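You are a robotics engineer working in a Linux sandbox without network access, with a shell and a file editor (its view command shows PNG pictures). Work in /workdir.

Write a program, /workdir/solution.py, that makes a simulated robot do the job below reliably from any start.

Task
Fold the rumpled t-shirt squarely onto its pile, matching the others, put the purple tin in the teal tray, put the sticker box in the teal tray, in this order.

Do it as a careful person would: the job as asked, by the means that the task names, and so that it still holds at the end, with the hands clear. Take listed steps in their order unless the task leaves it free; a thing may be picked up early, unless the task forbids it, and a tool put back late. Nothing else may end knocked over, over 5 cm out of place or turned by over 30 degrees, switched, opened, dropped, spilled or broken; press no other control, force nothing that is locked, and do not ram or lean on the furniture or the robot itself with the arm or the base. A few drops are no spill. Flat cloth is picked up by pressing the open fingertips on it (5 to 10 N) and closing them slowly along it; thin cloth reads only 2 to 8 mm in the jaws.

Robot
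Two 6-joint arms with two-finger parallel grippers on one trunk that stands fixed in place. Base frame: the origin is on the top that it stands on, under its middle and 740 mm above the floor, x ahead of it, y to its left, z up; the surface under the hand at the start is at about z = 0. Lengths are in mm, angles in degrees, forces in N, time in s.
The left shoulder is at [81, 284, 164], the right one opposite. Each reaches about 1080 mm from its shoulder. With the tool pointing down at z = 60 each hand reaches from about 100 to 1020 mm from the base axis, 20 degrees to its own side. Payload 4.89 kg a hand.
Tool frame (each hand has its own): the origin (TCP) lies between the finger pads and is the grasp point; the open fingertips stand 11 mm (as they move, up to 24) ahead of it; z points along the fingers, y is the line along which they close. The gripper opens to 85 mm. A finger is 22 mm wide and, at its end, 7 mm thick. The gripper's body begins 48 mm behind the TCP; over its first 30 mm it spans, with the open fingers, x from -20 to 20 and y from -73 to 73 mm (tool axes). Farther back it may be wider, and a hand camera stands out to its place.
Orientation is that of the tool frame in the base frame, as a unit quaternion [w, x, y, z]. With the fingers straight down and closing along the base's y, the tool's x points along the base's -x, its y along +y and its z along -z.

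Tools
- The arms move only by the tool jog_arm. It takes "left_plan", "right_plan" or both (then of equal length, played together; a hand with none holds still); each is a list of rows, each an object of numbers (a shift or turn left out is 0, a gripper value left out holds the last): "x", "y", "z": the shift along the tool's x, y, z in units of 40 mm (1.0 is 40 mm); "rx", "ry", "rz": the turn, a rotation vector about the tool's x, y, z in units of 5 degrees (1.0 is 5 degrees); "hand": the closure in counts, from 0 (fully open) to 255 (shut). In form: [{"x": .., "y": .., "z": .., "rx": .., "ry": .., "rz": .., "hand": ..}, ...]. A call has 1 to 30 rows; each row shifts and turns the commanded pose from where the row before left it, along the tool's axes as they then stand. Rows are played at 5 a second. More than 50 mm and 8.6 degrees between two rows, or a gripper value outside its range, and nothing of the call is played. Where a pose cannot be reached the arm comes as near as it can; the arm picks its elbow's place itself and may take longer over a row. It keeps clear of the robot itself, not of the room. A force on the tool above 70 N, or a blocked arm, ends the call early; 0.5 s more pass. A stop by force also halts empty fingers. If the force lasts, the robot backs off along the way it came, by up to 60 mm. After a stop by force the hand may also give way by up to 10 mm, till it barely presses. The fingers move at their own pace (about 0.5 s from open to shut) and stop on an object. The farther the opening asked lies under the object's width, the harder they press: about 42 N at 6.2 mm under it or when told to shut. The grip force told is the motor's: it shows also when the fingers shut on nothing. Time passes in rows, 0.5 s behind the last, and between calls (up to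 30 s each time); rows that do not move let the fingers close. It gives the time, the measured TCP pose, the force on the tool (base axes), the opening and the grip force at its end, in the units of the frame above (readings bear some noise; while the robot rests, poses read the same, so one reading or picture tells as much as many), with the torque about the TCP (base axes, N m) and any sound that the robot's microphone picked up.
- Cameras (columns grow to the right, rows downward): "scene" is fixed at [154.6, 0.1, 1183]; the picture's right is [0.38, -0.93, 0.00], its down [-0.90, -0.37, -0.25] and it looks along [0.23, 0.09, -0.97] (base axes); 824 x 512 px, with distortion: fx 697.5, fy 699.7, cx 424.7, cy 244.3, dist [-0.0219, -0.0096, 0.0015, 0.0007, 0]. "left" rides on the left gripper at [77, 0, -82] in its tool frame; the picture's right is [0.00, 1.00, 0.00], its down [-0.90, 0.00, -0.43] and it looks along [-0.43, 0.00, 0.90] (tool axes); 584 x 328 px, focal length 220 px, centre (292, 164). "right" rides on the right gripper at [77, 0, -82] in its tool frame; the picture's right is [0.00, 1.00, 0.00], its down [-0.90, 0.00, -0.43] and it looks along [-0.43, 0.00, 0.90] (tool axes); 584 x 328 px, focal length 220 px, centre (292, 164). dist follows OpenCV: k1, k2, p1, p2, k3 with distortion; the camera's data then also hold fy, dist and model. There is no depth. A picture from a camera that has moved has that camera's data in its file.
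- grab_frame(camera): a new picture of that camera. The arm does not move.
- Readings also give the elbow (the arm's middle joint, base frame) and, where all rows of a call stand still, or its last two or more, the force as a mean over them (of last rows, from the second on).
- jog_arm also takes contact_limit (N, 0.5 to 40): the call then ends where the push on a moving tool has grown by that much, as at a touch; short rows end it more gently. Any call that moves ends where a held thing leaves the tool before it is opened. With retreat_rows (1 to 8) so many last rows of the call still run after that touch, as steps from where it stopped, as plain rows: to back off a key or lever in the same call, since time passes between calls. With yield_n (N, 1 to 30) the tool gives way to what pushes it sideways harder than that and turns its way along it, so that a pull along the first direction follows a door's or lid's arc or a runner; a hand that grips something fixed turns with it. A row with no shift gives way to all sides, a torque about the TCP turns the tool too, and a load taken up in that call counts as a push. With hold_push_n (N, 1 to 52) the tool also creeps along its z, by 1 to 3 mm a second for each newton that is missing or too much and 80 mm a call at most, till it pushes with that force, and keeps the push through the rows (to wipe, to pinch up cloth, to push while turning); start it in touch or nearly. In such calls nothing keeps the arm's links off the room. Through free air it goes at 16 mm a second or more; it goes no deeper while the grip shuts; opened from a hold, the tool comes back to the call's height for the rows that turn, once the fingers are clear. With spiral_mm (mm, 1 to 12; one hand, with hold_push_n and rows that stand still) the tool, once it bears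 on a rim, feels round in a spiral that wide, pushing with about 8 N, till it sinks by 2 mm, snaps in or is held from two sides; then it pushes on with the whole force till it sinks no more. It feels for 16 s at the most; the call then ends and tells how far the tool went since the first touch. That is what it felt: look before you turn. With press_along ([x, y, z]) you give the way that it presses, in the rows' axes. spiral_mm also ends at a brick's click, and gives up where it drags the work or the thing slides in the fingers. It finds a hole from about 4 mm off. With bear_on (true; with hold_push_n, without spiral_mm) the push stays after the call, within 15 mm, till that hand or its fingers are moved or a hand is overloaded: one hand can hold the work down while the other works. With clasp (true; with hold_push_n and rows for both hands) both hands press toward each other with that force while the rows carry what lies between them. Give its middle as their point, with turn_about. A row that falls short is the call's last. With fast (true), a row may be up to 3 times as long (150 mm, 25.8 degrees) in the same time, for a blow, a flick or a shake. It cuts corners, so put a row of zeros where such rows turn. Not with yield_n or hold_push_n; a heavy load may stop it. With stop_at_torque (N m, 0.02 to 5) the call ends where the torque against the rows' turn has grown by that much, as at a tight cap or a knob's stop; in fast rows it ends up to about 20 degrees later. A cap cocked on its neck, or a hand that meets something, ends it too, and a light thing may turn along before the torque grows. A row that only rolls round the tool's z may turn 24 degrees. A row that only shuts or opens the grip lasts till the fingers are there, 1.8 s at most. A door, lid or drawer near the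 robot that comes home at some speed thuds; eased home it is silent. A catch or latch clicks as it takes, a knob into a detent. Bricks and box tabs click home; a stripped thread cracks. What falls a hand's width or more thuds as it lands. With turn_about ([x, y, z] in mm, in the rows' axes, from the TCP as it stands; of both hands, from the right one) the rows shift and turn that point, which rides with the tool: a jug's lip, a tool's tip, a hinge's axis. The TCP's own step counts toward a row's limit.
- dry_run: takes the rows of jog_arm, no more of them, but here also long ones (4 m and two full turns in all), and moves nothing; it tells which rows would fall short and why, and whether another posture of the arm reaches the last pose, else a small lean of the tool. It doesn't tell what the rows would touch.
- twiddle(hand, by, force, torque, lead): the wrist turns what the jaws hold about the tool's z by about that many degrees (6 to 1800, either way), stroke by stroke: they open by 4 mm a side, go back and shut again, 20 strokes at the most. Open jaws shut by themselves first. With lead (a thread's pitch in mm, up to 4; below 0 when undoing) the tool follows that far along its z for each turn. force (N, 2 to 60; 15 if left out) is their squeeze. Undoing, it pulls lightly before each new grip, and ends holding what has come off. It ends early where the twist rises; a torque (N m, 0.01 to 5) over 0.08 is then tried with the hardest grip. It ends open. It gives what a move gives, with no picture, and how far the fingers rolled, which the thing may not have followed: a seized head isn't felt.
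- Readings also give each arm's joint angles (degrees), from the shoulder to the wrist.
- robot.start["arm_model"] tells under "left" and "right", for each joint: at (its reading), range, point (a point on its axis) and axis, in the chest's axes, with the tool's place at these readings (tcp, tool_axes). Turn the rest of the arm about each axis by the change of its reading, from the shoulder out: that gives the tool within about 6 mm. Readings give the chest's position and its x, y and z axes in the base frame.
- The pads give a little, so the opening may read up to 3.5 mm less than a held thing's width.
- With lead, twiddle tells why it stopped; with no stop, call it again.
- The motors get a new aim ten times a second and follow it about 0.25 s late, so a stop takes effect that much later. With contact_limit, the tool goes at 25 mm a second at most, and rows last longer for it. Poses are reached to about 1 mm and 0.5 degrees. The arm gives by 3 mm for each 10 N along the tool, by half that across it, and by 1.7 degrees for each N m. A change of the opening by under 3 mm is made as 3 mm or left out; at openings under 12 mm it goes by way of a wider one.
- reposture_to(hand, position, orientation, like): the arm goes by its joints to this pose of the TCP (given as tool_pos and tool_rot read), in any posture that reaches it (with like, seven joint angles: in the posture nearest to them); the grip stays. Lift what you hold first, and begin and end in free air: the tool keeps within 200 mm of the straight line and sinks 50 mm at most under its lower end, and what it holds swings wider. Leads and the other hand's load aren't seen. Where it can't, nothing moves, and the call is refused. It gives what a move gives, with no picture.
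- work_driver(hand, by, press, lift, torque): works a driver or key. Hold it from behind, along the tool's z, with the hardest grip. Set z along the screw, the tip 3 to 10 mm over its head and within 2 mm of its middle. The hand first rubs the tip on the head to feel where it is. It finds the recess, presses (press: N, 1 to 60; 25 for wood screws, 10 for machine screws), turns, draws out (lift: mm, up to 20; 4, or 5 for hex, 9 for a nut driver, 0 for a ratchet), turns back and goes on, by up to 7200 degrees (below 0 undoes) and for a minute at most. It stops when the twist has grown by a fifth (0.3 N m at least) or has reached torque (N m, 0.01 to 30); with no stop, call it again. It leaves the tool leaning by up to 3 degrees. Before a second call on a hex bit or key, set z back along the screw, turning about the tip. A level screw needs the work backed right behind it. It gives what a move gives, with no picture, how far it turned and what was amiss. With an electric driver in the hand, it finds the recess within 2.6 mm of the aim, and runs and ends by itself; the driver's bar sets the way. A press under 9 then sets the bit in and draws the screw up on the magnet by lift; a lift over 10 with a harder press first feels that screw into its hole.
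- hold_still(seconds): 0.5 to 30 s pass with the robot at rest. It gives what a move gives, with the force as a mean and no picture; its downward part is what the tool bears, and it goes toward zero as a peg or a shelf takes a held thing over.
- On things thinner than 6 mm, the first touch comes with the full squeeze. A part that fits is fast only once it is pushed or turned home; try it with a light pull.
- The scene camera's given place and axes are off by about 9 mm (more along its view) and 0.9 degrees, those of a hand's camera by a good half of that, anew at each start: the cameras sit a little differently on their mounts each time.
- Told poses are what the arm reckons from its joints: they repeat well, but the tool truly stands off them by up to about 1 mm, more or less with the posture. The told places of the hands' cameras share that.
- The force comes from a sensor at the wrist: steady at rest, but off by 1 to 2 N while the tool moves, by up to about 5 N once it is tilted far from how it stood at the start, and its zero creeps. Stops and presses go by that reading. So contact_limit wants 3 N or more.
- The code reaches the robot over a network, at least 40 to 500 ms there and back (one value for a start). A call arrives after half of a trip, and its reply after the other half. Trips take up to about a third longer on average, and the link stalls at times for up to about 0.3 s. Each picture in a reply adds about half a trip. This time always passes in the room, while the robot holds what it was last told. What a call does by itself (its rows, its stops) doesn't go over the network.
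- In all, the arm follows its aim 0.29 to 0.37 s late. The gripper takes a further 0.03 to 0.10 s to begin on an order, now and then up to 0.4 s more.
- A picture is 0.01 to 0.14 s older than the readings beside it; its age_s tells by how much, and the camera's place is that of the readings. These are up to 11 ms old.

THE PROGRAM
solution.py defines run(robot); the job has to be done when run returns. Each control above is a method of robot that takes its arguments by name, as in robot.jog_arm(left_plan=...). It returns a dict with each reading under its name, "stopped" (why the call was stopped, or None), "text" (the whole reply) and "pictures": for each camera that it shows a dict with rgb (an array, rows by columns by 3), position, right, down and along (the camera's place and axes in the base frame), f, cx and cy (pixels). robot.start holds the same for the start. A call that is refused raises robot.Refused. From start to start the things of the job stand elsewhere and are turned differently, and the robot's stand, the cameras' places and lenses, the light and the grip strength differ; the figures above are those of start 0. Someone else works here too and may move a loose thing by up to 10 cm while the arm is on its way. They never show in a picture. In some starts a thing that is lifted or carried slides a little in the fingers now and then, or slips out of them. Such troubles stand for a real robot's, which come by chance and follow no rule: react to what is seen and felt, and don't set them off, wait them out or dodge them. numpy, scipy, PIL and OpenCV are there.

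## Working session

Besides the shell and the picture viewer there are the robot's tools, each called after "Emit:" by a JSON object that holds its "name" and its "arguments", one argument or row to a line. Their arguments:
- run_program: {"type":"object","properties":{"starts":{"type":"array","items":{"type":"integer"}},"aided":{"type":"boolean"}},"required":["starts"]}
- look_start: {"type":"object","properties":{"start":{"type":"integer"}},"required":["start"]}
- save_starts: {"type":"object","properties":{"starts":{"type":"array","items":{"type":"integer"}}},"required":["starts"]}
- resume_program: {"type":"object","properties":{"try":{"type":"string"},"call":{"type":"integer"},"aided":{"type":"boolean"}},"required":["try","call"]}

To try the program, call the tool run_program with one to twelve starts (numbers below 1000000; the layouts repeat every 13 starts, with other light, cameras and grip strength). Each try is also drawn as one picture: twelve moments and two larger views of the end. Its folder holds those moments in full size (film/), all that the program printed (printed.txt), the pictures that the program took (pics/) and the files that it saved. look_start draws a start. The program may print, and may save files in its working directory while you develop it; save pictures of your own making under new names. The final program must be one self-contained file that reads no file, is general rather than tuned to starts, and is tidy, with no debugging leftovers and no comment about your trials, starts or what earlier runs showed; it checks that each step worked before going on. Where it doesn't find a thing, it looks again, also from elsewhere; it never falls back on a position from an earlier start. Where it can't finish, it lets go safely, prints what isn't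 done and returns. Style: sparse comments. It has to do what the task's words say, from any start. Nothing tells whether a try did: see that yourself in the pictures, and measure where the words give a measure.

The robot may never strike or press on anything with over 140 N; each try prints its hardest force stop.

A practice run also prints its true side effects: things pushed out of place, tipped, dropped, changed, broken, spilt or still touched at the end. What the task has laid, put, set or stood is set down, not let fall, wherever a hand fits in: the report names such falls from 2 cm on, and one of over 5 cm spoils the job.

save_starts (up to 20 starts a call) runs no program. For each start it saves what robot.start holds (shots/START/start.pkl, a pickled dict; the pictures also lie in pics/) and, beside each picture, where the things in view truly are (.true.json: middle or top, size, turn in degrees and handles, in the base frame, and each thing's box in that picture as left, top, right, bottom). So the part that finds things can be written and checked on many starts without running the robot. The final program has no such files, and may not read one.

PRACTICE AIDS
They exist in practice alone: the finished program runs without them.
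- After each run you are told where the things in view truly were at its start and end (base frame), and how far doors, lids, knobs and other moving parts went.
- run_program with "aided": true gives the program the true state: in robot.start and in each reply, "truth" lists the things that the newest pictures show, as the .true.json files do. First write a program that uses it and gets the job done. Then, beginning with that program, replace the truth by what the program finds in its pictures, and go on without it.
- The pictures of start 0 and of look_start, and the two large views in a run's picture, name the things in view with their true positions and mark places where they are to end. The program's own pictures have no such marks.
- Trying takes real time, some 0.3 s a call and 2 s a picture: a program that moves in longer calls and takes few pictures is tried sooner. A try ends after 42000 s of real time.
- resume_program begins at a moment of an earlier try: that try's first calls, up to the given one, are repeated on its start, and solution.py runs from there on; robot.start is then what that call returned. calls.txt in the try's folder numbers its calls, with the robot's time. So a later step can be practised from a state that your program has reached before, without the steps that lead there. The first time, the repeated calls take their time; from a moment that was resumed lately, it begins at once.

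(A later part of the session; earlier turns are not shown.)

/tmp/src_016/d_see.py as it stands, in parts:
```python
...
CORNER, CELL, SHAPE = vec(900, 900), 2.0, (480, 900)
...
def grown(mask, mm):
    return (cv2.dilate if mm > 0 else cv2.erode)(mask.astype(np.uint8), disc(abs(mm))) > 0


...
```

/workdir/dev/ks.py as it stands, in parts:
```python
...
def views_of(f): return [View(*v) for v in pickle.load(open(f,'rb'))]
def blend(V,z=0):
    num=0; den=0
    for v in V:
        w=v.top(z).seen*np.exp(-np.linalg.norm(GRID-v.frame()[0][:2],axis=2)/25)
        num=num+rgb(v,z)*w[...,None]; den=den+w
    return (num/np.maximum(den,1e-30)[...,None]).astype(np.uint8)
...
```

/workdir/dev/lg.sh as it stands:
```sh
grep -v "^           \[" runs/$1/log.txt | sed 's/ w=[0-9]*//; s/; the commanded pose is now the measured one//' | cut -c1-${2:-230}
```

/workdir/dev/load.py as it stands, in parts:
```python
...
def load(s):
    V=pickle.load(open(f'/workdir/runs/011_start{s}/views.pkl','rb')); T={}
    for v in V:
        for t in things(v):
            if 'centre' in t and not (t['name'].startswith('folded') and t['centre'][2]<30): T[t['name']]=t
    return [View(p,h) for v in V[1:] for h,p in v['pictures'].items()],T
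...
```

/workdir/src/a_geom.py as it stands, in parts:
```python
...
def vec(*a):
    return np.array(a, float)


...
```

View /workdir/pics/v.png

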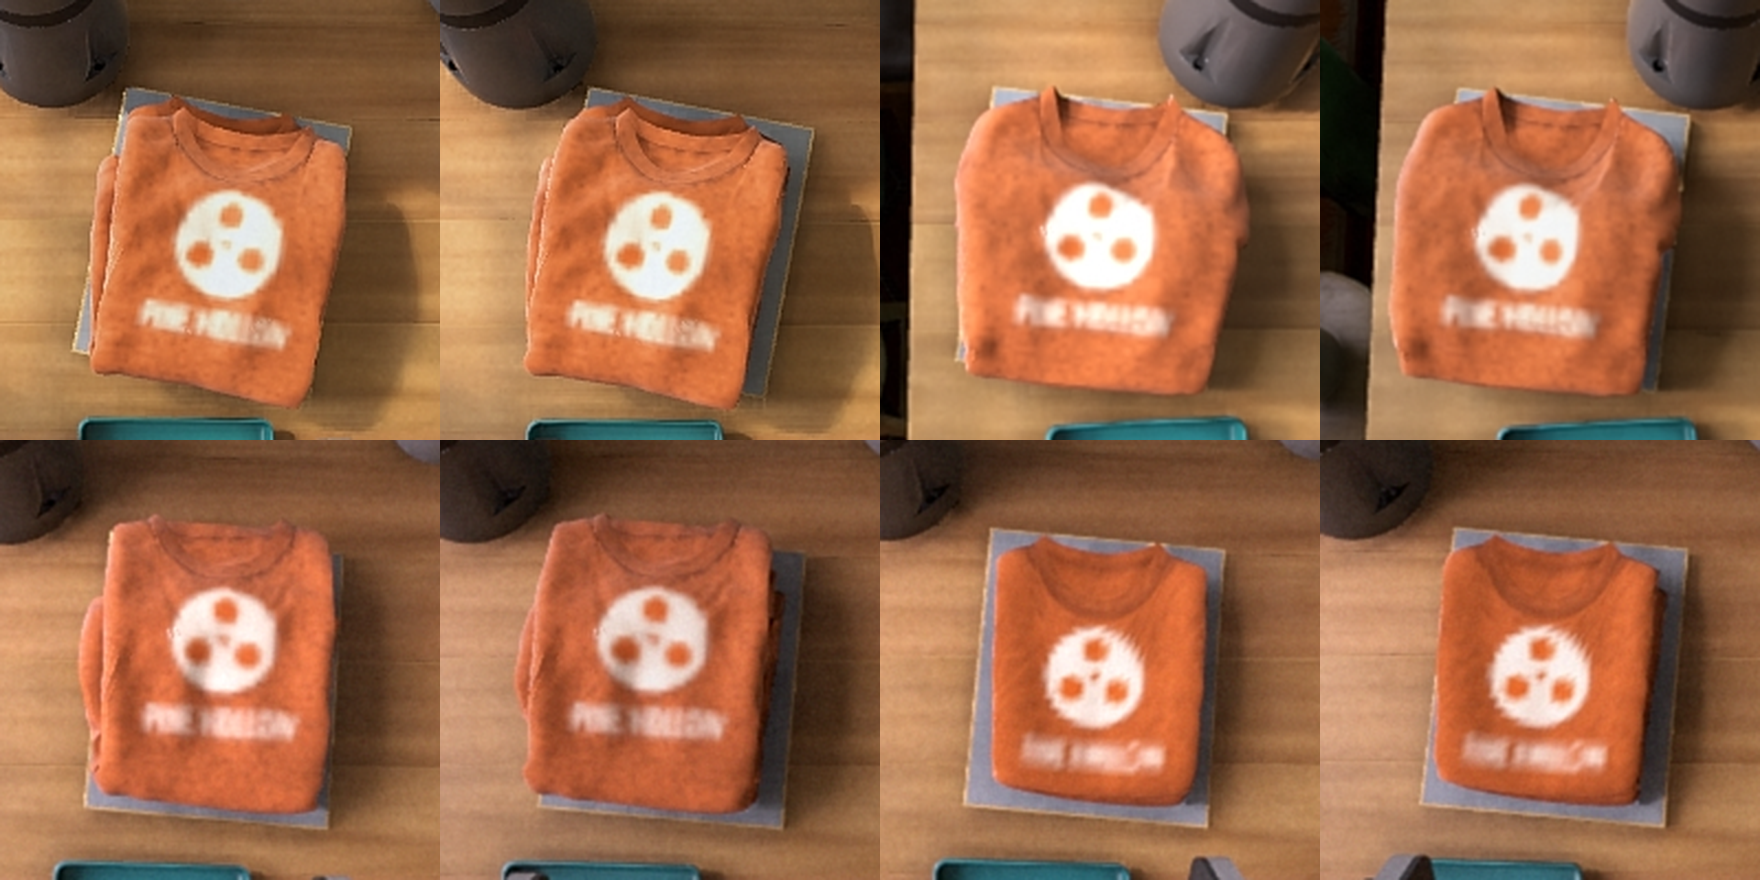

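```bash
cd /workdir; awk '/KEEP 7 /,/KEEP 12 /' runs/019_start68/log.txt | sed 's/ w=[0-9]*//' | cut -c1-200
```

```text
KEEP 7 shirt call 120 t 217.1 {'name': 'orange t-shirt', 'centre': [433.0, 96.0, 5.0], 'corners': [[209.0, 234.0, 8.0], [215.0, -72.0, 2.0], [588.0, -67.0, 8.0], [559.0, 293.0, 21.0]], 'top_z': 37.0, 
STAGE 5 hemmed area 139016.0 hem [[221, -76], [210, 232]] up False
spread [216, 78] 4.1 L 427 W 309 neck 15 full 1.0 sleeves 184 creased 0.05 slack 0.3333333333333333
    #123 t=222.4 n=14  | l [223, 233, 99] e=[-1, 0, -4] F=[0.1, -0.7, 0.3] g=26.3/0.0 | r [536, 281, 100] e=[2, -2, -3] F=[0.2, 0.4, 0.4] g=26.3/0.2  
           [[220, -75, 9], [209, 234, 8], [514, 271, 1], [512, -90, 1]] [630, 104, 2] 0.93 37.0
    #124 t=223.6 n=2  | l [223, 233, 30] e=[-1, 1, -3] F=[0.0, -0.9, -0.3] g=26.3/0.0 | r [537, 281, 30] e=[2, -2, -3] F=[0.1, 0.0, 0.8] g=26.3/0.0  
           [[220, -75, 9], [210, 235, 7], [513, 271, 1], [512, -90, 1]] [630, 104, 2] 0.93 34.0
    #125 t=230.9 n=6 {'hold_push_n': 7} | l [223, 233, 27] e=[-1, 0, -6] F=[0.7, -1.2, 5.6] g=1.5/37.8 | r [537, 281, 27] e=[3, -2, -6] F=[0.1, 0.2, 6.1] g=5.2/8.7  
           [[221, -70, 9], [217, 234, 12], [511, 278, 1], [512, -90, 1]] [630, 113, 2] 0.93 34.0
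    #126 t=233.5 n=8  | l [232, 96, 28] e=[0, 1, -3] F=[-0.2, 0.0, 0.4] g=1.5/38.3 | r [547, 91, 28] e=[-1, 0, -3] F=[0.2, 0.5, 1.5] g=4.8/7.0  
           [[221, -70, 9], [227, 107, 17], [528, 128, 15], [512, -90, 1]] [630, 112, 2] 0.71 34.0
    #127 t=234.7 n=1  | l [233, 96, 28] e=[0, 1, -3] F=[-0.7, 0.1, 2.2] g=21.8/0.1 | r [547, 91, 28] e=[-1, 0, -3] F=[0.5, 1.1, 3.2] g=21.8/0.1  
           [[221, -70, 9], [218, 105, 14], [527, 134, 20], [512, -90, 1]] [631, 111, 2] 0.71 38.0
    #128 t=236.0 n=2  | l [234, 74, 104] e=[0, 1, -3] F=[-0.3, 0.0, -0.7] g=21.5/0.0 | r [549, 69, 103] e=[-1, 0, -4] F=[0.2, 0.5, 0.5] g=21.8/0.0  
           [[221, -70, 9], [218, 103, 14], [526, 131, 21], [512, -90, 1]] [632, 109, 2] 0.71 38.0
    #130 t=237.2 n=1  | l [234, 73, 147] e=[0, 0, -3] F=[-0.1, -0.4, -0.6] g=21.5/0.0 | r [549, 69, 146] e=[0, 0, -4] F=[0.6, 0.6, 0.2] g=21.8/0.0  
           [[221, -70, 9], [218, 103, 14], [526, 131, 21], [512, -90, 1]] [632, 109, 2] 0.71 38.0
    #132 t=241.2 n=15  | l [450, 238, 436] e=[0, 0, -4] F=[-0.7, -0.7, -0.5] g=85.1/0.0 | r [451, -82, 437] e=[1, 0, -3] F=[0.2, 0.4, -0.1] g=85.1/0.1  
           [[221, -70, 9], [218, 103, 14], [526, 131, 21], [512, -90, 1]] [632, 109, 2] 0.71 38.0
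KEEP 8 shirt call 134 t 241.2 {'name': 'orange t-shirt', 'centre': [435.0, 70.0, 6.0], 'corners': [[204.0, 168.0, 7.0], [216.0, -67.0, 2.0], [589.0, -62.0, 7.0], [624.0, 188.0, 4.0]], 'top_z': 38.0, '
RECT [426, 46] 1.6 440 284 0.839
cannot too near the other arm at [547. 103.  31.]
cannot the left hand cannot reach [223.  47.  45.]
    #137 t=246.9 n=14  | l [560, -69, 98] e=[0, 1, -5] F=[0.0, -0.6, 0.0] g=26.3/0.0 | r [231, -66, 100] e=[0, 0, -3] F=[0.2, -0.3, 0.3] g=26.3/0.0  
           [[221, -70, 9], [218, 103, 14], [526, 131, 21], [512, -90, 1]] [632, 109, 2] 0.71 38.0
    #138 t=248.1 n=2  | l [560, -69, 28] e=[0, 1, -5] F=[-0.1, 0.1, 1.0] g=26.3/0.1 | r [231, -66, 30] e=[0, 0, -2] F=[0.4, 0.0, 0.6] g=26.3/0.1  
           [[221, -70, 9], [218, 103, 14], [526, 131, 21], [512, -93, 1]] [632, 109, 2] 0.71 38.0
    #139 t=255.3 n=6 {'hold_push_n': 7} | r [231, -65, 26] e=[0, 1, -7] F=[0.3, 0.5, 5.6] g=1.9/37.6 | l [560, -69, 27] e=[1, 1, -6] F=[0.0, -0.2, 6.5] g=4.4/8.6  
           [[221, -65, 11], [215, 98, 12], [525, 125, 21], [516, -93, 3]] [631, 102, 2] 0.71 39.0
    #140 t=257.8 n=8  | l [546, 99, 32] e=[-1, 0, -3] F=[-0.6, -1.2, 2.4] g=4.1/6.5 | r [223, 46, 32] e=[0, -1, -3] F=[-0.6, 0.3, -0.1] g=1.9/37.8  
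           [[213, 39, 18], [215, 98, 12], [528, 127, 23], [515, 50, 11]] [631, 102, 2] 0.51 35.0
    #141 t=259.1 n=1  | l [547, 99, 32] e=[-1, 0, -3] F=[-0.7, -0.4, 3.5] g=22.6/0.1 | r [223, 46, 32] e=[0, -1, -3] F=[-0.5, 0.1, 0.0] g=21.8/0.1  
           [[211, 40, 12], [215, 98, 13], [528, 131, 21], [511, 47, 10]] [631, 106, 2] 0.51 37.0
    #142 t=260.3 n=2  | l [546, 115, 111] e=[-1, 1, -5] F=[-0.9, 0.2, -0.2] g=21.8/0.1 | r [221, 63, 113] e=[-1, 0, -2] F=[-1.0, 0.2, -1.3] g=21.8/0.1  
           [[211, 39, 12], [215, 98, 13], [525, 136, 21], [512, 47, 10]] [631, 107, 2] 0.51 39.0
    #144 t=261.5 n=1  | l [546, 115, 145] e=[-1, 1, -5] F=[-1.5, -0.1, 0.0] g=21.8/0.2 | r [221, 63, 147] e=[-1, 0, -3] F=[-1.1, 0.0, -0.6] g=21.8/0.0  
           [[211, 39, 12], [215, 98, 13], [525, 136, 21], [512, 47, 10]] [631, 107, 2] 0.51 39.0
    #146 t=265.4 n=14  | l [450, 239, 435] e=[0, 1, -5] F=[0.3, -0.1, -0.3] g=84.7/0.0 | r [450, -81, 438] e=[0, 1, -2] F=[-0.4, -0.2, 0.3] g=85.1/0.2  
           [[211, 39, 12], [215, 98, 13], [525, 136, 21], [512, 47, 10]] [631, 107, 2] 0.51 39.0
KEEP 9 shirt call 148 t 265.4 {'name': 'orange t-shirt', 'centre': [432.0, 91.0, 8.0], 'corners': [[203.0, 164.0, 6.0], [213.0, -17.0, 2.0], [629.0, 28.0, 3.0], [623.0, 187.0, 5.0]], 'top_z': 39.0, 'o
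RECT [422, 93] 4.9 449 181 0.91
cannot the right hand cannot reach [650.  37.  73.]
    #151 t=270.1 n=10  | l [210, 151, 103] e=[-1, 1, -3] F=[-0.3, -0.4, -0.4] g=25.9/0.1 | r [214, 0, 104] e=[-1, 0, -2] F=[0.1, 0.3, 0.2] g=25.9/0.1  
           [[211, 39, 12], [215, 98, 13], [525, 136, 21], [512, 47, 10]] [631, 107, 2] 0.51 39.0
    #152 t=271.4 n=2  | l [210, 151, 32] e=[-1, 1, -4] F=[-0.2, 0.2, 0.2] g=25.9/0.0 | r [214, -1, 34] e=[0, 0, -2] F=[0.0, 0.1, 0.9] g=25.9/0.2  
           [[211, 40, 12], [215, 98, 13], [525, 136, 21], [512, 47, 10]] [631, 107, 2] 0.51 39.0
    #153 t=278.4 n=6 {'hold_push_n': 7} | l [211, 151, 29] e=[0, 0, -7] F=[0.7, -0.5, 6.2] g=4.8/5.1 | r [215, -1, 27] e=[0, 0, -9] F=[0.4, 0.9, 6.6] g=1.5/37.8  
           [[208, 40, 10], [204, 102, 15], [523, 137, 21], [509, 47, 10]] [630, 106, 2] 0.51 40.0
    #154 t=283.2 n=19  | l [601, 183, 42] e=[-1, -1, -3] F=[-1.1, -0.7, 0.7] g=1.9/37.6 | r [623, 35, 41] e=[-1, 0, -3] F=[-1.1, -0.1, 0.6] g=1.5/38.1  
           [[603, 70, 18], [605, 133, 18], [527, 138, 19], [512, 48, 10]] [630, 106, 2] 0.27 41.0
    #155 t=284.4 n=1  | l [600, 183, 42] e=[-1, -1, -3] F=[-0.9, -0.4, 0.6] g=21.8/0.0 | r [623, 35, 42] e=[-1, 0, -3] F=[-1.2, -0.2, 0.1] g=22.6/0.0  
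           [[602, 70, 18], [603, 132, 16], [525, 138, 19], [511, 48, 10]] [630, 106, 2] 0.28 42.0
    #156 t=285.7 n=2  | l [619, 184, 121] e=[-1, -1, -2] F=[-1.1, -0.2, 0.5] g=21.8/0.0 | r [641, 37, 121] e=[-1, 1, -2] F=[-0.9, -0.3, 0.2] g=22.6/0.0  
           [[603, 70, 18], [604, 132, 15], [525, 138, 19], [511, 48, 10]] [630, 106, 2] 0.28 42.0
    #158 t=286.9 n=1  | l [619, 184, 148] e=[-1, -1, -2] F=[-1.0, -0.8, 0.1] g=21.8/0.1 | r [641, 37, 148] e=[-1, 1, -2] F=[-0.8, 0.0, -0.3] g=22.6/0.0  
           [[603, 70, 18], [604, 132, 15], [525, 138, 19], [511, 48, 10]] [630, 106, 2] 0.28 42.0
    #160 t=289.9 n=10  | l [449, 238, 437] e=[-1, 0, -3] F=[-0.4, -0.6, -0.5] g=85.1/0.0 | r [450, -80, 438] e=[0, 2, -2] F=[-0.3, 0.1, -0.1] g=85.1/0.0  
           [[603, 70, 18], [604, 132, 15], [525, 138, 19], [511, 48, 10]] [630, 106, 2] 0.28 42.0
KEEP 10 shirt call 162 t 289.9 {'name': 'orange t-shirt', 'centre': [509.0, 97.0, 14.0], 'corners': [[412.0, 179.0, 4.0], [418.0, 2.0, 14.0], [629.0, 28.0, 4.0], [622.0, 187.0, 5.0]], 'top_z': 42.0, '
RECT [527, 99] 1.7 233 188 0.886
    #165 t=294.1 n=8  | l [422, 177, 109] e=[-1, -1, -2] F=[-0.7, 0.1, 0.0] g=38.1/0.0 | r [427, 23, 108] e=[-1, 0, -3] F=[-0.6, 0.5, 0.2] g=38.5/0.1  
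           [[603, 70, 18], [604, 132, 15], [525, 138, 19], [511, 48, 10]] [630, 106, 2] 0.28 42.0
    #166 t=295.4 n=2  | l [422, 177, 40] e=[-1, 0, -2] F=[-0.8, 0.5, 0.1] g=38.1/0.1 | r [427, 23, 38] e=[-1, 0, -3] F=[-0.9, 0.2, 0.4] g=38.5/0.1  
           [[603, 69, 18], [604, 132, 15], [525, 137, 19], [511, 48, 10]] [630, 106, 2] 0.28 42.0
    #167 t=304.0 n=8 {'hold_push_n': 7} | l [422, 174, 31] e=[-1, -3, -11] F=[-0.8, 0.3, 6.7] g=7.0/13.6 | r [427, 20, 32] e=[0, -3, -10] F=[-1.3, 1.0, 6.9] g=6.3/14.9  
           [[588, 59, 17], [593, 131, 15], [517, 133, 19], [504, 43, 9]] [623, 104, 2] 0.27 41.0
    #168 t=306.9 n=10  | l [492, 177, 323] e=[0, -2, -3] F=[-0.4, -0.6, -0.2] g=6.7/12.4 | r [499, 24, 323] e=[1, -2, -3] F=[-0.8, 0.5, -0.8] g=4.8/37.8  
           [[521, 24, 125], [516, 136, 130], [509, 129, 158], [509, 36, 191]] [481, 93, 75] 0.09 321.0
    #169 t=310.6 n=14  | l [218, -118, 317] e=[0, -2, -4] F=[-1.5, -0.4, 0.1] g=6.7/11.3 | r [211, -270, 319] e=[0, 0, -1] F=[-1.3, 0.7, -0.6] g=4.4/38.0  
           [[199, -274, 121], [211, -160, 124], [204, -164, 156], [191, -262, 186]] [166, -197, 81] 0.1 315.0
    #170 t=312.5 n=5  | l [173, -140, 308] e=[0, -2, -4] F=[-1.1, -0.6, 0.3] g=6.3/11.1 | r [166, -292, 310] e=[1, 0, -1] F=[-1.0, 0.3, -0.2] g=4.4/38.0  
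           [[151, -298, 113], [162, -183, 115], [156, -187, 147], [143, -285, 178]] [121, -220, 74] 0.1 306.0
    #171 t=313.9 n=3  | l [173, -140, 308] e=[0, -2, -4] F=[-1.1, -0.5, 0.4] g=6.3/11.0 | r [165, -292, 310] e=[0, 0, -1] F=[-1.1, 0.2, -0.3] g=4.4/37.6  
           [[151, -298, 113], [164, -183, 116], [157, -187, 147], [144, -285, 178]] [124, -220, 73] 0.1 306.0
    #172 t=318.0 n=16  | l [387, -150, 79] e=[0, -1, -2] F=[-4.6, -0.9, 5.3] g=7.0/13.7 | r [377, -304, 82] e=[-2, -1, 1] F=[-8.1, 0.0, 13.3] g=5.2/38.0  
           [[219, -301, 67], [219, -181, 65], [229, -193, 59], [257, -289, 71]] [148, -224, 55] 0.31 88.0
    #173 t=320.6 n=1  | l [388, -151, 80] e=[1, -1, -1] F=[-1.6, -0.2, 0.4] g=30.0/0.0 | r [376, -304, 84] e=[-3, 0, 3] F=[-1.6, -0.4, 0.0] g=29.6/0.1  
           [[217, -302, 65], [218, -182, 65], [229, -193, 59], [255, -289, 70]] [148, -223, 54] 0.31 87.0
    #174 t=321.9 n=2  | l [403, -141, 156] e=[-1, -1, -4] F=[-1.2, -0.8, 0.2] g=30.0/0.0 | r [395, -294, 158] e=[-1, -1, -2] F=[-1.3, -0.3, -0.5] g=29.6/0.2  
           [[217, -302, 64], [218, -182, 65], [229, -193, 59], [255, -289, 70]] [148, -223, 54] 0.31 88.0
    #177 t=323.3 n=1  | l [403, -141, 166] e=[-1, -1, -4] F=[-0.8, -0.4, 0.2] g=30.0/0.1  
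           [[217, -302, 64], [218, -182, 65], [229, -193, 59], [255, -289, 70]] [148, -223, 54] 0.31 88.0
    #178 t=326.9 n=13  | l [399, 282, 468] e=[-1, -2, -2] F=[-0.6, -0.4, -0.4] g=30.0/0.1  
           [[217, -302, 64], [218, -182, 65], [229, -193, 59], [255, -289, 70]] [148, -223, 54] 0.31 88.0
    #179 t=330.3 n=13  | r [425, -296, 338] e=[0, -1, -2] F=[-0.9, 0.2, 0.0] g=84.7/0.2  
           [[217, -302, 64], [218, -182, 65], [229, -193, 59], [255, -289, 70]] [148, -223, 54] 0.31 88.0
    #182 t=332.6 n=5  | r [425, -155, 337] e=[0, -1, -3] F=[-0.7, -0.8, 0.0] g=84.7/0.0  
           [[217, -302, 64], [218, -182, 65], [229, -193, 59], [255, -289, 70]] [148, -223, 54] 0.31 88.0
KEEP 11 stacked call 183 t 332.6 {'name': 'orange t-shirt', 'centre': [279.0, -234.0, 67.0], 'corners': [[154.0, -313.0, 60.0], [373.0, -322.0, 68.0], [386.0, -152.0, 68.0], [160.0, -136.0, 50.0]], 't
PILE over [[far, left], [near, right]] [[6.0, 2.0], [4.0, 20.0]] bulge [6, 10] aside -2 logo 5480 [-14.88318983  -2.0781436 ] top 32.0
    #185 t=335.7 n=6  | r [526, -290, 228] e=[-1, -1, -2] F=[-0.3, 0.1, 0.4] g=84.7/0.0  
           [[217, -302, 64], [218, -182, 65], [229, -193, 59], [255, -289, 70]] [148, -223, 54] 0.31 88.0
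KEEP 12 tray call 186 t 335.7 
```

```bash
cd /workdir; awk '/KEEP 8 /,/KEEP 10 /' runs/016_start53/log.txt | sed 's/ w=[0-9]*//' | cut -c1-200; grep SCENE runs/016_start53/log.txt | cut -c1-150
```

```text
KEEP 8 shirt call 99
RECT [435, 39] -0.0 448 180 0.93
    #100 t=201.6 n=10  | l [226, 116, 103] e=[-1, 2, -3] F=[0.3, -0.1, -0.3] g=26.4/0.2 | r [221, -32, 104] e=[0, 0, -2] F=[-0.2, 0.0, 0.0] g=26.0/0.2  
           [[221, -11, 20], [230, 61, 17], [535, 94, 29], [518, -12, 20]] [644, 40, 2] 0.51 45.0
    #101 t=202.7 n=2  | l [226, 116, 33] e=[0, 2, -3] F=[0.0, -0.3, 0.1] g=26.4/0.0 | r [222, -33, 33] e=[1, -1, -3] F=[-0.7, 0.2, 0.3] g=26.0/0.0  
           [[221, -11, 20], [230, 61, 17], [535, 94, 29], [518, -12, 20]] [644, 40, 2] 0.51 45.0
    #102 t=210.1 n=6 {'hold_push_n': 7} | l [227, 116, 27] e=[0, 2, -9] F=[0.0, -1.2, 7.4] g=3.6/4.7 | r [222, -32, 28] e=[1, 0, -8] F=[0.9, 0.1, 5.9] g=3.6/9.5  
           [[215, -14, 22], [222, 63, 15], [530, 94, 29], [513, -12, 19]] [639, 40, 2] 0.51 45.0
    #103 t=214.7 n=18  | l [623, 113, 38] e=[-1, -1, -4] F=[-2.1, -1.0, -2.6] g=2.5/43.0 | r [629, -32, 39] e=[-1, 0, -3] F=[-2.1, 1.4, -1.1] g=3.6/8.8  
           [[625, -2, 11], [609, 83, 12], [534, 94, 22], [519, -11, 14]] [639, 40, 2] 0.26 39.0
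    #104 t=215.8 n=1  | l [624, 113, 39] e=[-1, -1, -3] F=[-2.3, -0.9, -2.5] g=22.4/0.0 | r [629, -32, 39] e=[-1, 0, -3] F=[-1.9, 1.6, -1.1] g=21.7/0.0  
           [[622, 2, 7], [608, 82, 12], [533, 93, 22], [518, -10, 14]] [639, 40, 2] 0.26 41.0
    #105 t=216.9 n=2  | l [647, 113, 114] e=[0, -1, -3] F=[-1.6, -1.3, -2.5] g=22.4/0.0 | r [653, -32, 115] e=[0, 0, -3] F=[-2.2, 1.4, -1.4] g=21.7/0.2  
           [[622, 2, 7], [608, 82, 11], [533, 94, 22], [518, -10, 14]] [639, 40, 2] 0.26 40.0
    #106 t=217.8 n=1  | l [647, 114, 147] e=[0, 0, -3] F=[-2.2, -0.7, -2.8] g=22.4/0.0 | r [652, -31, 147] e=[-1, 1, -3] F=[-1.9, 1.2, -1.4] g=21.7/0.0  
           [[622, 2, 7], [608, 82, 11], [533, 94, 22], [518, -10, 14]] [639, 40, 2] 0.26 40.0
    #107 t=220.8 n=10  | l [450, 203, 437] e=[0, -1, -3] F=[0.1, -0.2, -0.4] g=84.7/0.1 | r [450, -116, 437] e=[0, 0, -3] F=[-0.8, -0.1, -0.4] g=85.1/0.2  
           [[622, 2, 7], [608, 82, 11], [533, 94, 22], [518, -10, 14]] [639, 40, 2] 0.26 40.0
KEEP 9 shirt call 109
RECT [541, 38] -0.8 227 180 0.901
    #110 t=224.1 n=8  | l [443, 116, 109] e=[-1, -1, -3] F=[0.1, 1.7, -0.7] g=38.0/0.0 | r [441, -30, 109] e=[-1, 0, -2] F=[0.7, 0.2, -0.9] g=38.4/0.0  
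           [[622, 2, 7], [608, 82, 11], [533, 94, 22], [518, -10, 14]] [639, 40, 2] 0.26 40.0
    #111 t=225.2 n=2  | l [443, 116, 38] e=[-1, -1, -3] F=[0.6, 1.4, -0.3] g=38.0/0.1 | r [441, -30, 38] e=[0, 0, -3] F=[0.6, 0.3, -0.6] g=38.4/0.2  
           [[622, 3, 7], [607, 82, 12], [532, 94, 22], [518, -10, 13]] [639, 40, 2] 0.26 40.0
    #112 t=233.5 n=8 {'hold_push_n': 7} | l [444, 113, 32] e=[0, -3, -10] F=[1.3, 2.0, 7.1] g=7.2/21.0 | r [441, -32, 33] e=[0, -2, -8] F=[2.4, 0.2, 6.9] g=7.6/23.4  
           [[607, -6, 11], [601, 80, 12], [523, 91, 22], [511, -13, 12]] [632, 36, 2] 0.25 36.0
    #113 t=236.1 n=9  | l [513, 114, 318] e=[-1, -1, -2] F=[0.5, 0.9, -1.1] g=6.8/20.3 | r [512, -33, 316] e=[1, -2, -4] F=[0.4, 1.3, -1.5] g=6.8/21.7  
           [[525, -23, 122], [531, 79, 131], [528, 91, 195], [520, -18, 197]] [508, 45, 83] 0.08 317.0
    #114 t=239.6 n=13  | l [232, -161, 310] e=[0, -3, -3] F=[-0.9, 0.5, -2.9] g=6.8/19.8 | r [210, -304, 312] e=[1, -1, -2] F=[-1.1, 1.7, -1.7] g=6.8/21.1  
           [[198, -301, 119], [222, -195, 124], [225, -182, 188], [194, -291, 198]] [191, -229, 85] 0.09 312.0
    #115 t=241.3 n=5  | l [186, -179, 301] e=[1, -3, -4] F=[-1.5, 0.3, -3.3] g=6.8/19.9 | r [163, -322, 303] e=[1, -1, -2] F=[-0.9, 1.4, -2.0] g=6.8/20.1  
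           [[149, -319, 111], [167, -212, 115], [173, -198, 179], [147, -310, 190]] [136, -245, 79] 0.08 303.0
    #116 t=242.7 n=3  | l [187, -179, 301] e=[1, -3, -3] F=[-1.1, 0.3, -3.3] g=6.8/19.8 | r [163, -322, 303] e=[1, -1, -2] F=[-1.0, 1.5, -2.1] g=6.8/20.9  
           [[150, -319, 111], [173, -212, 115], [176, -199, 179], [147, -310, 190]] [140, -246, 78] 0.08 303.0
    #117 t=246.7 n=16  | l [410, -213, 78] e=[2, -1, -3] F=[-1.3, -0.1, 0.9] g=6.8/20.6 | r [385, -358, 79] e=[0, -1, -2] F=[-0.6, 1.4, 0.9] g=6.8/21.1  
           [[216, -335, 68], [253, -216, 70], [297, -216, 64], [285, -329, 73]] [189, -251, 55] 0.29 87.0
    #118 t=248.2 n=1  | l [410, -213, 78] e=[2, -1, -4] F=[-0.6, 0.7, -2.1] g=30.0/0.0 | r [385, -358, 78] e=[0, -1, -3] F=[-0.3, 0.4, -1.4] g=30.0/0.1  
           [[214, -334, 65], [252, -214, 69], [296, -215, 64], [282, -328, 73]] [190, -247, 55] 0.29 90.0
    #119 t=249.3 n=2  | l [426, -205, 157] e=[1, -1, -3] F=[-1.3, 0.5, -2.6] g=30.0/0.1 | r [402, -350, 157] e=[0, -1, -3] F=[-0.5, 0.6, -2.7] g=30.0/0.1  
           [[215, -334, 66], [252, -214, 69], [297, -215, 64], [283, -328, 72]] [190, -247, 55] 0.29 88.0
    #120 t=250.3 n=1  | l [426, -205, 166] e=[0, -1, -4] F=[-0.6, 0.5, -2.1] g=30.0/0.1  
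           [[215, -334, 66], [252, -214, 69], [297, -215, 64], [283, -328, 72]] [190, -247, 55] 0.29 88.0
    #121 t=253.8 n=14  | l [398, 282, 468] e=[-2, -2, -2] F=[0.1, -0.1, -0.7] g=30.0/0.1  
           [[215, -334, 66], [252, -214, 69], [297, -215, 64], [283, -328, 72]] [190, -247, 55] 0.29 88.0
    #122 t=257.2 n=13  | r [426, -339, 337] e=[2, -1, -3] F=[-1.5, 0.5, -0.9] g=85.1/0.1  
           [[215, -334, 66], [252, -214, 69], [297, -215, 64], [283, -328, 72]] [190, -247, 55] 0.29 88.0
    #124 t=259.2 n=5  | r [426, -199, 337] e=[2, -1, -3] F=[-1.6, 0.3, -0.9] g=85.1/0.0  
           [[215, -334, 66], [252, -214, 69], [297, -215, 64], [283, -328, 72]] [190, -247, 55] 0.29 88.0
KEEP 10 stacked call 125
SCENE [ 269.09747314 -268.23205566] -9.211029052734377 225.67276000976562 181.4931182861328 48.0 lane -136.0 370.0 44.0 {'purple tin': array([ 589.269
```

```bash
cd /workdir; cat dev/load.py dev/fake.py dev/t11.py; grep SCENE runs/019_start*/log.txt | sed 's/np.float64//g; s/array//g' | cut -c1-330; cat > /tmp/h.py <<'E'
exec(open('/workdir/dev/ks.py').read().split("if __name__")[0])
T=[]
for s,k in ((73,10),(67,10),(71,8),(74,10)):
    d=f'/workdir/runs/019_start{s}'
    sc=pickle.load(open(d+'/scene.pkl','rb'))
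    im=blend(views_of(glob.glob(f'{d}/k{k:02d}_*.pkl')[0])).copy()
    m=sc['heights']>0
    im[m&~grown(m,-2)]=(0,255,0)
    r,c=((CORNER-vec(440,sc['middle']-50))/CELL).astype(int)
    T.append(Image.fromarray(im[r-150:r+150,c-200:c+200]).resize((800,600)))
W=Image.new('RGB',(1600,1200))
for i,t in enumerate(T): W.paste(t,(i%2*800,i//2*600))
W.save('/workdir/pics/v.png')
E
python3 /tmp/h.py
```

```text
exec(open('/workdir/dev/fake.py').read())
from PIL import Image, ImageDraw
S011=(26,27,28,29,31,32,33,34,35,36,37,38)
def things(r): return r['truth']['things'] if isinstance(r['truth'],dict) else r['truth']
def load(s):
    V=pickle.load(open(f'/workdir/runs/011_start{s}/views.pkl','rb')); T={}
    for v in V:
        for t in things(v):
            if 'centre' in t and not (t['name'].startswith('folded') and t['centre'][2]<30): T[t['name']]=t
    return [View(p,h) for v in V[1:] for h,p in v['pictures'].items()],T
def rgb(view,z=0):
    uv=view.pixels(np.dstack([GRID,np.full(SHAPE,z)])).astype(np.float32)
    return cv2.remap(view.picture['rgb'],uv,None,cv2.INTER_CUBIC)
import pickle, sys, glob, time
def trace(*a): print(*a)
def trace_move(*a): pass
for f in sorted(glob.glob('/workdir/src/[a-y]_*.py')): exec(compile(open(f).read(), f, 'exec'))
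np.set_printoptions(precision=1, suppress=True, linewidth=150)
class Fake:
    def __init__(self, s=0): self.start = pickle.load(open(f'/workdir/shots/{s}/start.pkl', 'rb'))
def ghost(s=0):
    a = Arms(Fake(s)); a.robot = None; return a
def keep(*a): pass
def ii(v): return [int(round(x)) for x in v]
exec(open('/workdir/dev/load.py').read())
import sys
VERB=len(sys.argv)>2
LOGS=[]
def trace(*a):
    LOGS.append(' '.join(map(str,a)))
def scene_for(s):
    V,T=load(s); a=ghost(s%13)
    sc=Scene.__new__(Scene); sc.a=a
    m,table,sh,seen=pickle.load(open(f'/tmp/sv{s}.pkl','rb'))
    g=globals(); g['calibrate']=lambda v,t: m
    t=T['folded orange t-shirt']
    def fp(patch):
        sc.pile=Rect(vec(*t['centre'][:2]),bearing(t['yaw']-90),222,186,54); sc.heights[sc.pile.mask(5)]=54; return True
    sc.find_pile=fp; assert sc.survey(V[:8])
    return sc,T
def home(sc): travel(sc.a,{h:(vec(450,min(sc.middle,120)+SIDE[h]*160,440),down(-90*SIDE[h]),85) for h in HANDS})
TEMPLATE=[(435,57),(395,160),(340,225),(285,204),(290,157),(0,159)]
def synth(foot,ang,pts=None):
    pts=pts or TEMPLATE
    pts=pts+[(x,-y) for x,y in pts[::-1]]
    r=Rect(vec(*foot),bearing(ang),0,0); P=np.array([r.at(*p) for p in pts])
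    m=cv2.fillPoly(np.zeros(SHAPE,np.uint8),[np.round((CORNER-P)/CELL)[:,::-1].astype(np.int32)],1)>0
    from types import SimpleNamespace as NS
    return Shirt(m,np.zeros(SHAPE,bool),[NS(seen=np.ones(SHAPE,bool),tint=np.zeros((*SHAPE,2)),light=np.zeros(SHAPE))])
def attempt(sc,name,f):
    del LOGS[:]; t0=time.time(); keepst=(dict(sc.a.aim),dict(sc.a.joints),dict(sc.a.opening))
    try: r=f(); home(sc); res='ok'
    except Trouble as e: res='FAIL '+str(e); r=None
    n=[l for l in LOGS if l.startswith('cannot')]
    if res!='ok' or n and VERB or len(n)>3: print(f'   {name}: {res} ({len(n)} no, {time.time()-t0:.0f}s)', [ii(x) for x in r] if isinstance(r,list) else '', ([x[7:70] for x in n[:12]] if VERB else sorted(set(x[7:50] for x in n))[:6]) if res!='ok' else '')
    sc.a.aim,sc.a.joints,sc.a.opening=keepst
if __name__=='__main__':
  for s in map(int,sys.argv[1].split(',')):
    sc,T=scene_for(s); M=sc.middle; C=M
    print(s,s%13,'lane',sc.right,sc.left,'middle',M,C,{k:ii(v) for k,v in sc.seen_at.items()})
    home(sc)
    from types import SimpleNamespace as NS
    attempt(sc,'pile view',lambda: [travel(sc.a,{"right": (vec(*(sc.pile.centre + (155, side)), 340), down(0, 30, (-1, 0)), 85)}) for side in (-70,70)] and None)
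    attempt(sc,'heap',lambda: drag_heap(sc,NS(centre=vec(*T['orange t-shirt']['centre'][:2]))))
    attempt(sc,'tip',lambda: drag_by(sc,[vec(560,C)]))
    attempt(sc,'tip near',lambda: drag_by(sc,[vec(190,C)]))
    attempt(sc,'off pile',lambda: drag_off_pile(sc))
    fake=NS(inside=lambda p,d:p)
    attempt(sc,'ends',lambda: lay_pair(sc,fake,[vec(200,C),vec(620,C)]))
    for sg in (1,-1):
        ways=ways_along(sc)
        for x in (200,650): attempt(sc,f'side{sg},{x}',lambda: lay_pair(sc,fake,[vec(420,M+sg*140),vec(x,np.clip(M-sg*150,sc.right+50,sc.left-50))]))
        for pr in (0,999):
            sh=synth((400,M+sg*165),-90*sg); sh.face_up=lambda hem: pr
            attempt(sc,f'hem{sg},{pr}',lambda: lay_by_hem(sc,sh,sh.hem()))
    sh=synth((238,M),0); sh.face_up=lambda hem: True
    attempt(sc,'hem wrong',lambda: lay_by_hem(sc,sh,sh.hem()))
    attempt(sc,'sleeves',lambda: lay_pair(sc,sh,[vec(560,M+190),vec(560,M-190)]))
    sh.face_up=lambda hem: False
    attempt(sc,'hem again',lambda: lay_by_hem(sc,sh,sh.hem()))
    body=sh.spread(sh.hem(),0)
    for sd in (1,-1): attempt(sc,f'fold{sd}',lambda: fold_side(sc,sh,body,sd))
    st=synth((238,M),0,[(435,57),(420,96),(0,96)])
    attempt(sc,'hemfold',lambda: fold_hem(sc,st,Rect(vec(238+217,M),vec(1,0),435,192)))
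    sc.look_at_pile=lambda c:None
    attempt(sc,'stack',lambda: stack(sc,Rect(vec(238+435-117,M),vec(1,0),234,192)))
runs/019_start66/log.txt:SCENE [ 270.2019043  -265.75860596] -8.297142028808596 225.46951293945312 181.7239227294922 48.0 lane -136.0 370.0 44.0 {'purple tin': ([ 589.62218891, -263.88905547]), 'sticker box': ([ 579.84381779, -356.31887202]), 'teal tray': ([ 486.32888296, -311.50778816])}
runs/019_start67/log.txt:SCENE [ 274.5723877  -276.65039062] 7.275004863739014 225.50527954101562 181.7328338623047 48.0 lane -160.0 404.0 20.0 {'purple tin': ([ 595.26093514, -183.83107089]), 'sticker box': ([ 586.95025381, -302.35939086]), 'teal tray': ([ 483.27548622, -266.61637102])}
runs/019_start68/log.txt:SCENE [ 269.67877197 -224.44207764] -3.094055175781264 224.10818481445312 181.2518310546875 48.0 lane -102.0 360.0 78.0 {'purple tin': ([ 604.67697063, -258.0618238 ]), 'sticker box': ([ 592.32925473, -361.21913237]), 'teal tray': ([ 486.50206657, -288.36893626])}
runs/019_start69/log.txt:SCENE [ 273.29049683 -249.33081055] 6.072457313537598 224.65847778320312 183.14801025390625 46.0 lane -134.0 406.0 46.0 {'purple tin': ([ 612.86167147, -236.9481268 ]), 'sticker box': ([ 579.39167556, -357.24439701]), 'teal tray': ([ 483.93123336, -318.52972493])}
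runs/019_start70/log.txt:SCENE [ 264.40466309 -239.52529907] -3.576332092285156 224.81524658203125 182.1485137939453 48.0 lane -116.0 346.0 64.0 {'purple tin': ([ 615.45762712, -247.39504563]), 'sticker box': ([ 591.44959677, -344.80241935]), 'teal tray': ([ 476.70345141, -311.92370572])}
runs/019_start71/log.txt:SCENE [ 284.88476562 -553.79217529] 2.436648368835449 224.35194396972656 181.24205017089844 48.0 lane -424.0 148.0 -117.0 {'purple tin': ([ 584.38831615, -451.7766323 ]), 'sticker box': ([ 605.99786096, -552.37860963]), 'teal tray': ([ 481.03889918, -526.85578195])}
runs/019_start72/log.txt:SCENE [ 262.72808838 -565.44494629] -4.864509582519534 227.73716735839844 182.5812530517578 46.0 lane -426.0 166.0 -99.0 {'purple tin': ([ 611.71790235, -445.2079566 ]), 'sticker box': ([ 578.77248677, -561.88359788]), 'teal tray': ([ 479.67606875, -528.53944469])}
runs/019_start73/log.txt:SCENE [ 279.65255737 -309.27841187] 7.275004863739014 224.0278778076172 181.22630310058594 48.0 lane -174.0 424.0 6.0 {'purple tin': ([ 580.70285714, -223.16285714]), 'sticker box': ([ 577.76409186, -311.15448852]), 'teal tray': ([ 481.43588658, -269.07490478])}
runs/019_start74/log.txt:SCENE [ 251.64411926 -181.1388092 ] -17.35402679443359 221.76901245117188 184.0670623779297 48.0 lane -40.0 410.0 140.0 {'purple tin': ([ 607.35211268, -184.22222222]), 'sticker box': ([ 602.96237624, -311.6039604 ]), 'teal tray': ([ 480.02991993, -173.53898019])}
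runs/019_start75/log.txt:SCENE [ 270.72766113 -276.64199829] 3.5763344764709473 226.4370880126953 180.5266876220703 46.0 lane -168.0 326.0 12.0 {'purple tin': ([ 590.65512266, -231.45454545]), 'sticker box': ([ 602.98242188, -346.38085938]), 'teal tray': ([ 476.64946335, -311.33546472])}
runs/019_start76/log.txt:SCENE [ 262.34436035 -255.90829468] -2.4366531372070224 226.73277282714844 180.6893310546875 46.0 lane -132.0 410.0 48.0 {'purple tin': ([ 578.74927954, -202.        ]), 'sticker box': ([ 606.18955513, -317.69439072]), 'teal tray': ([ 476.92799318, -280.01022582])}
runs/019_start77/log.txt:SCENE [ 239.26846313 -240.70428467] -3.576332092285156 226.68658447265625 183.39605712890625 48.0 lane -118.0 406.0 62.0 {'purple tin': ([ 587.0867052 , -230.41907514]), 'sticker box': ([ 553.60502283, -354.21461187]), 'teal tray': ([ 453.20403948, -328.82258435])}
```

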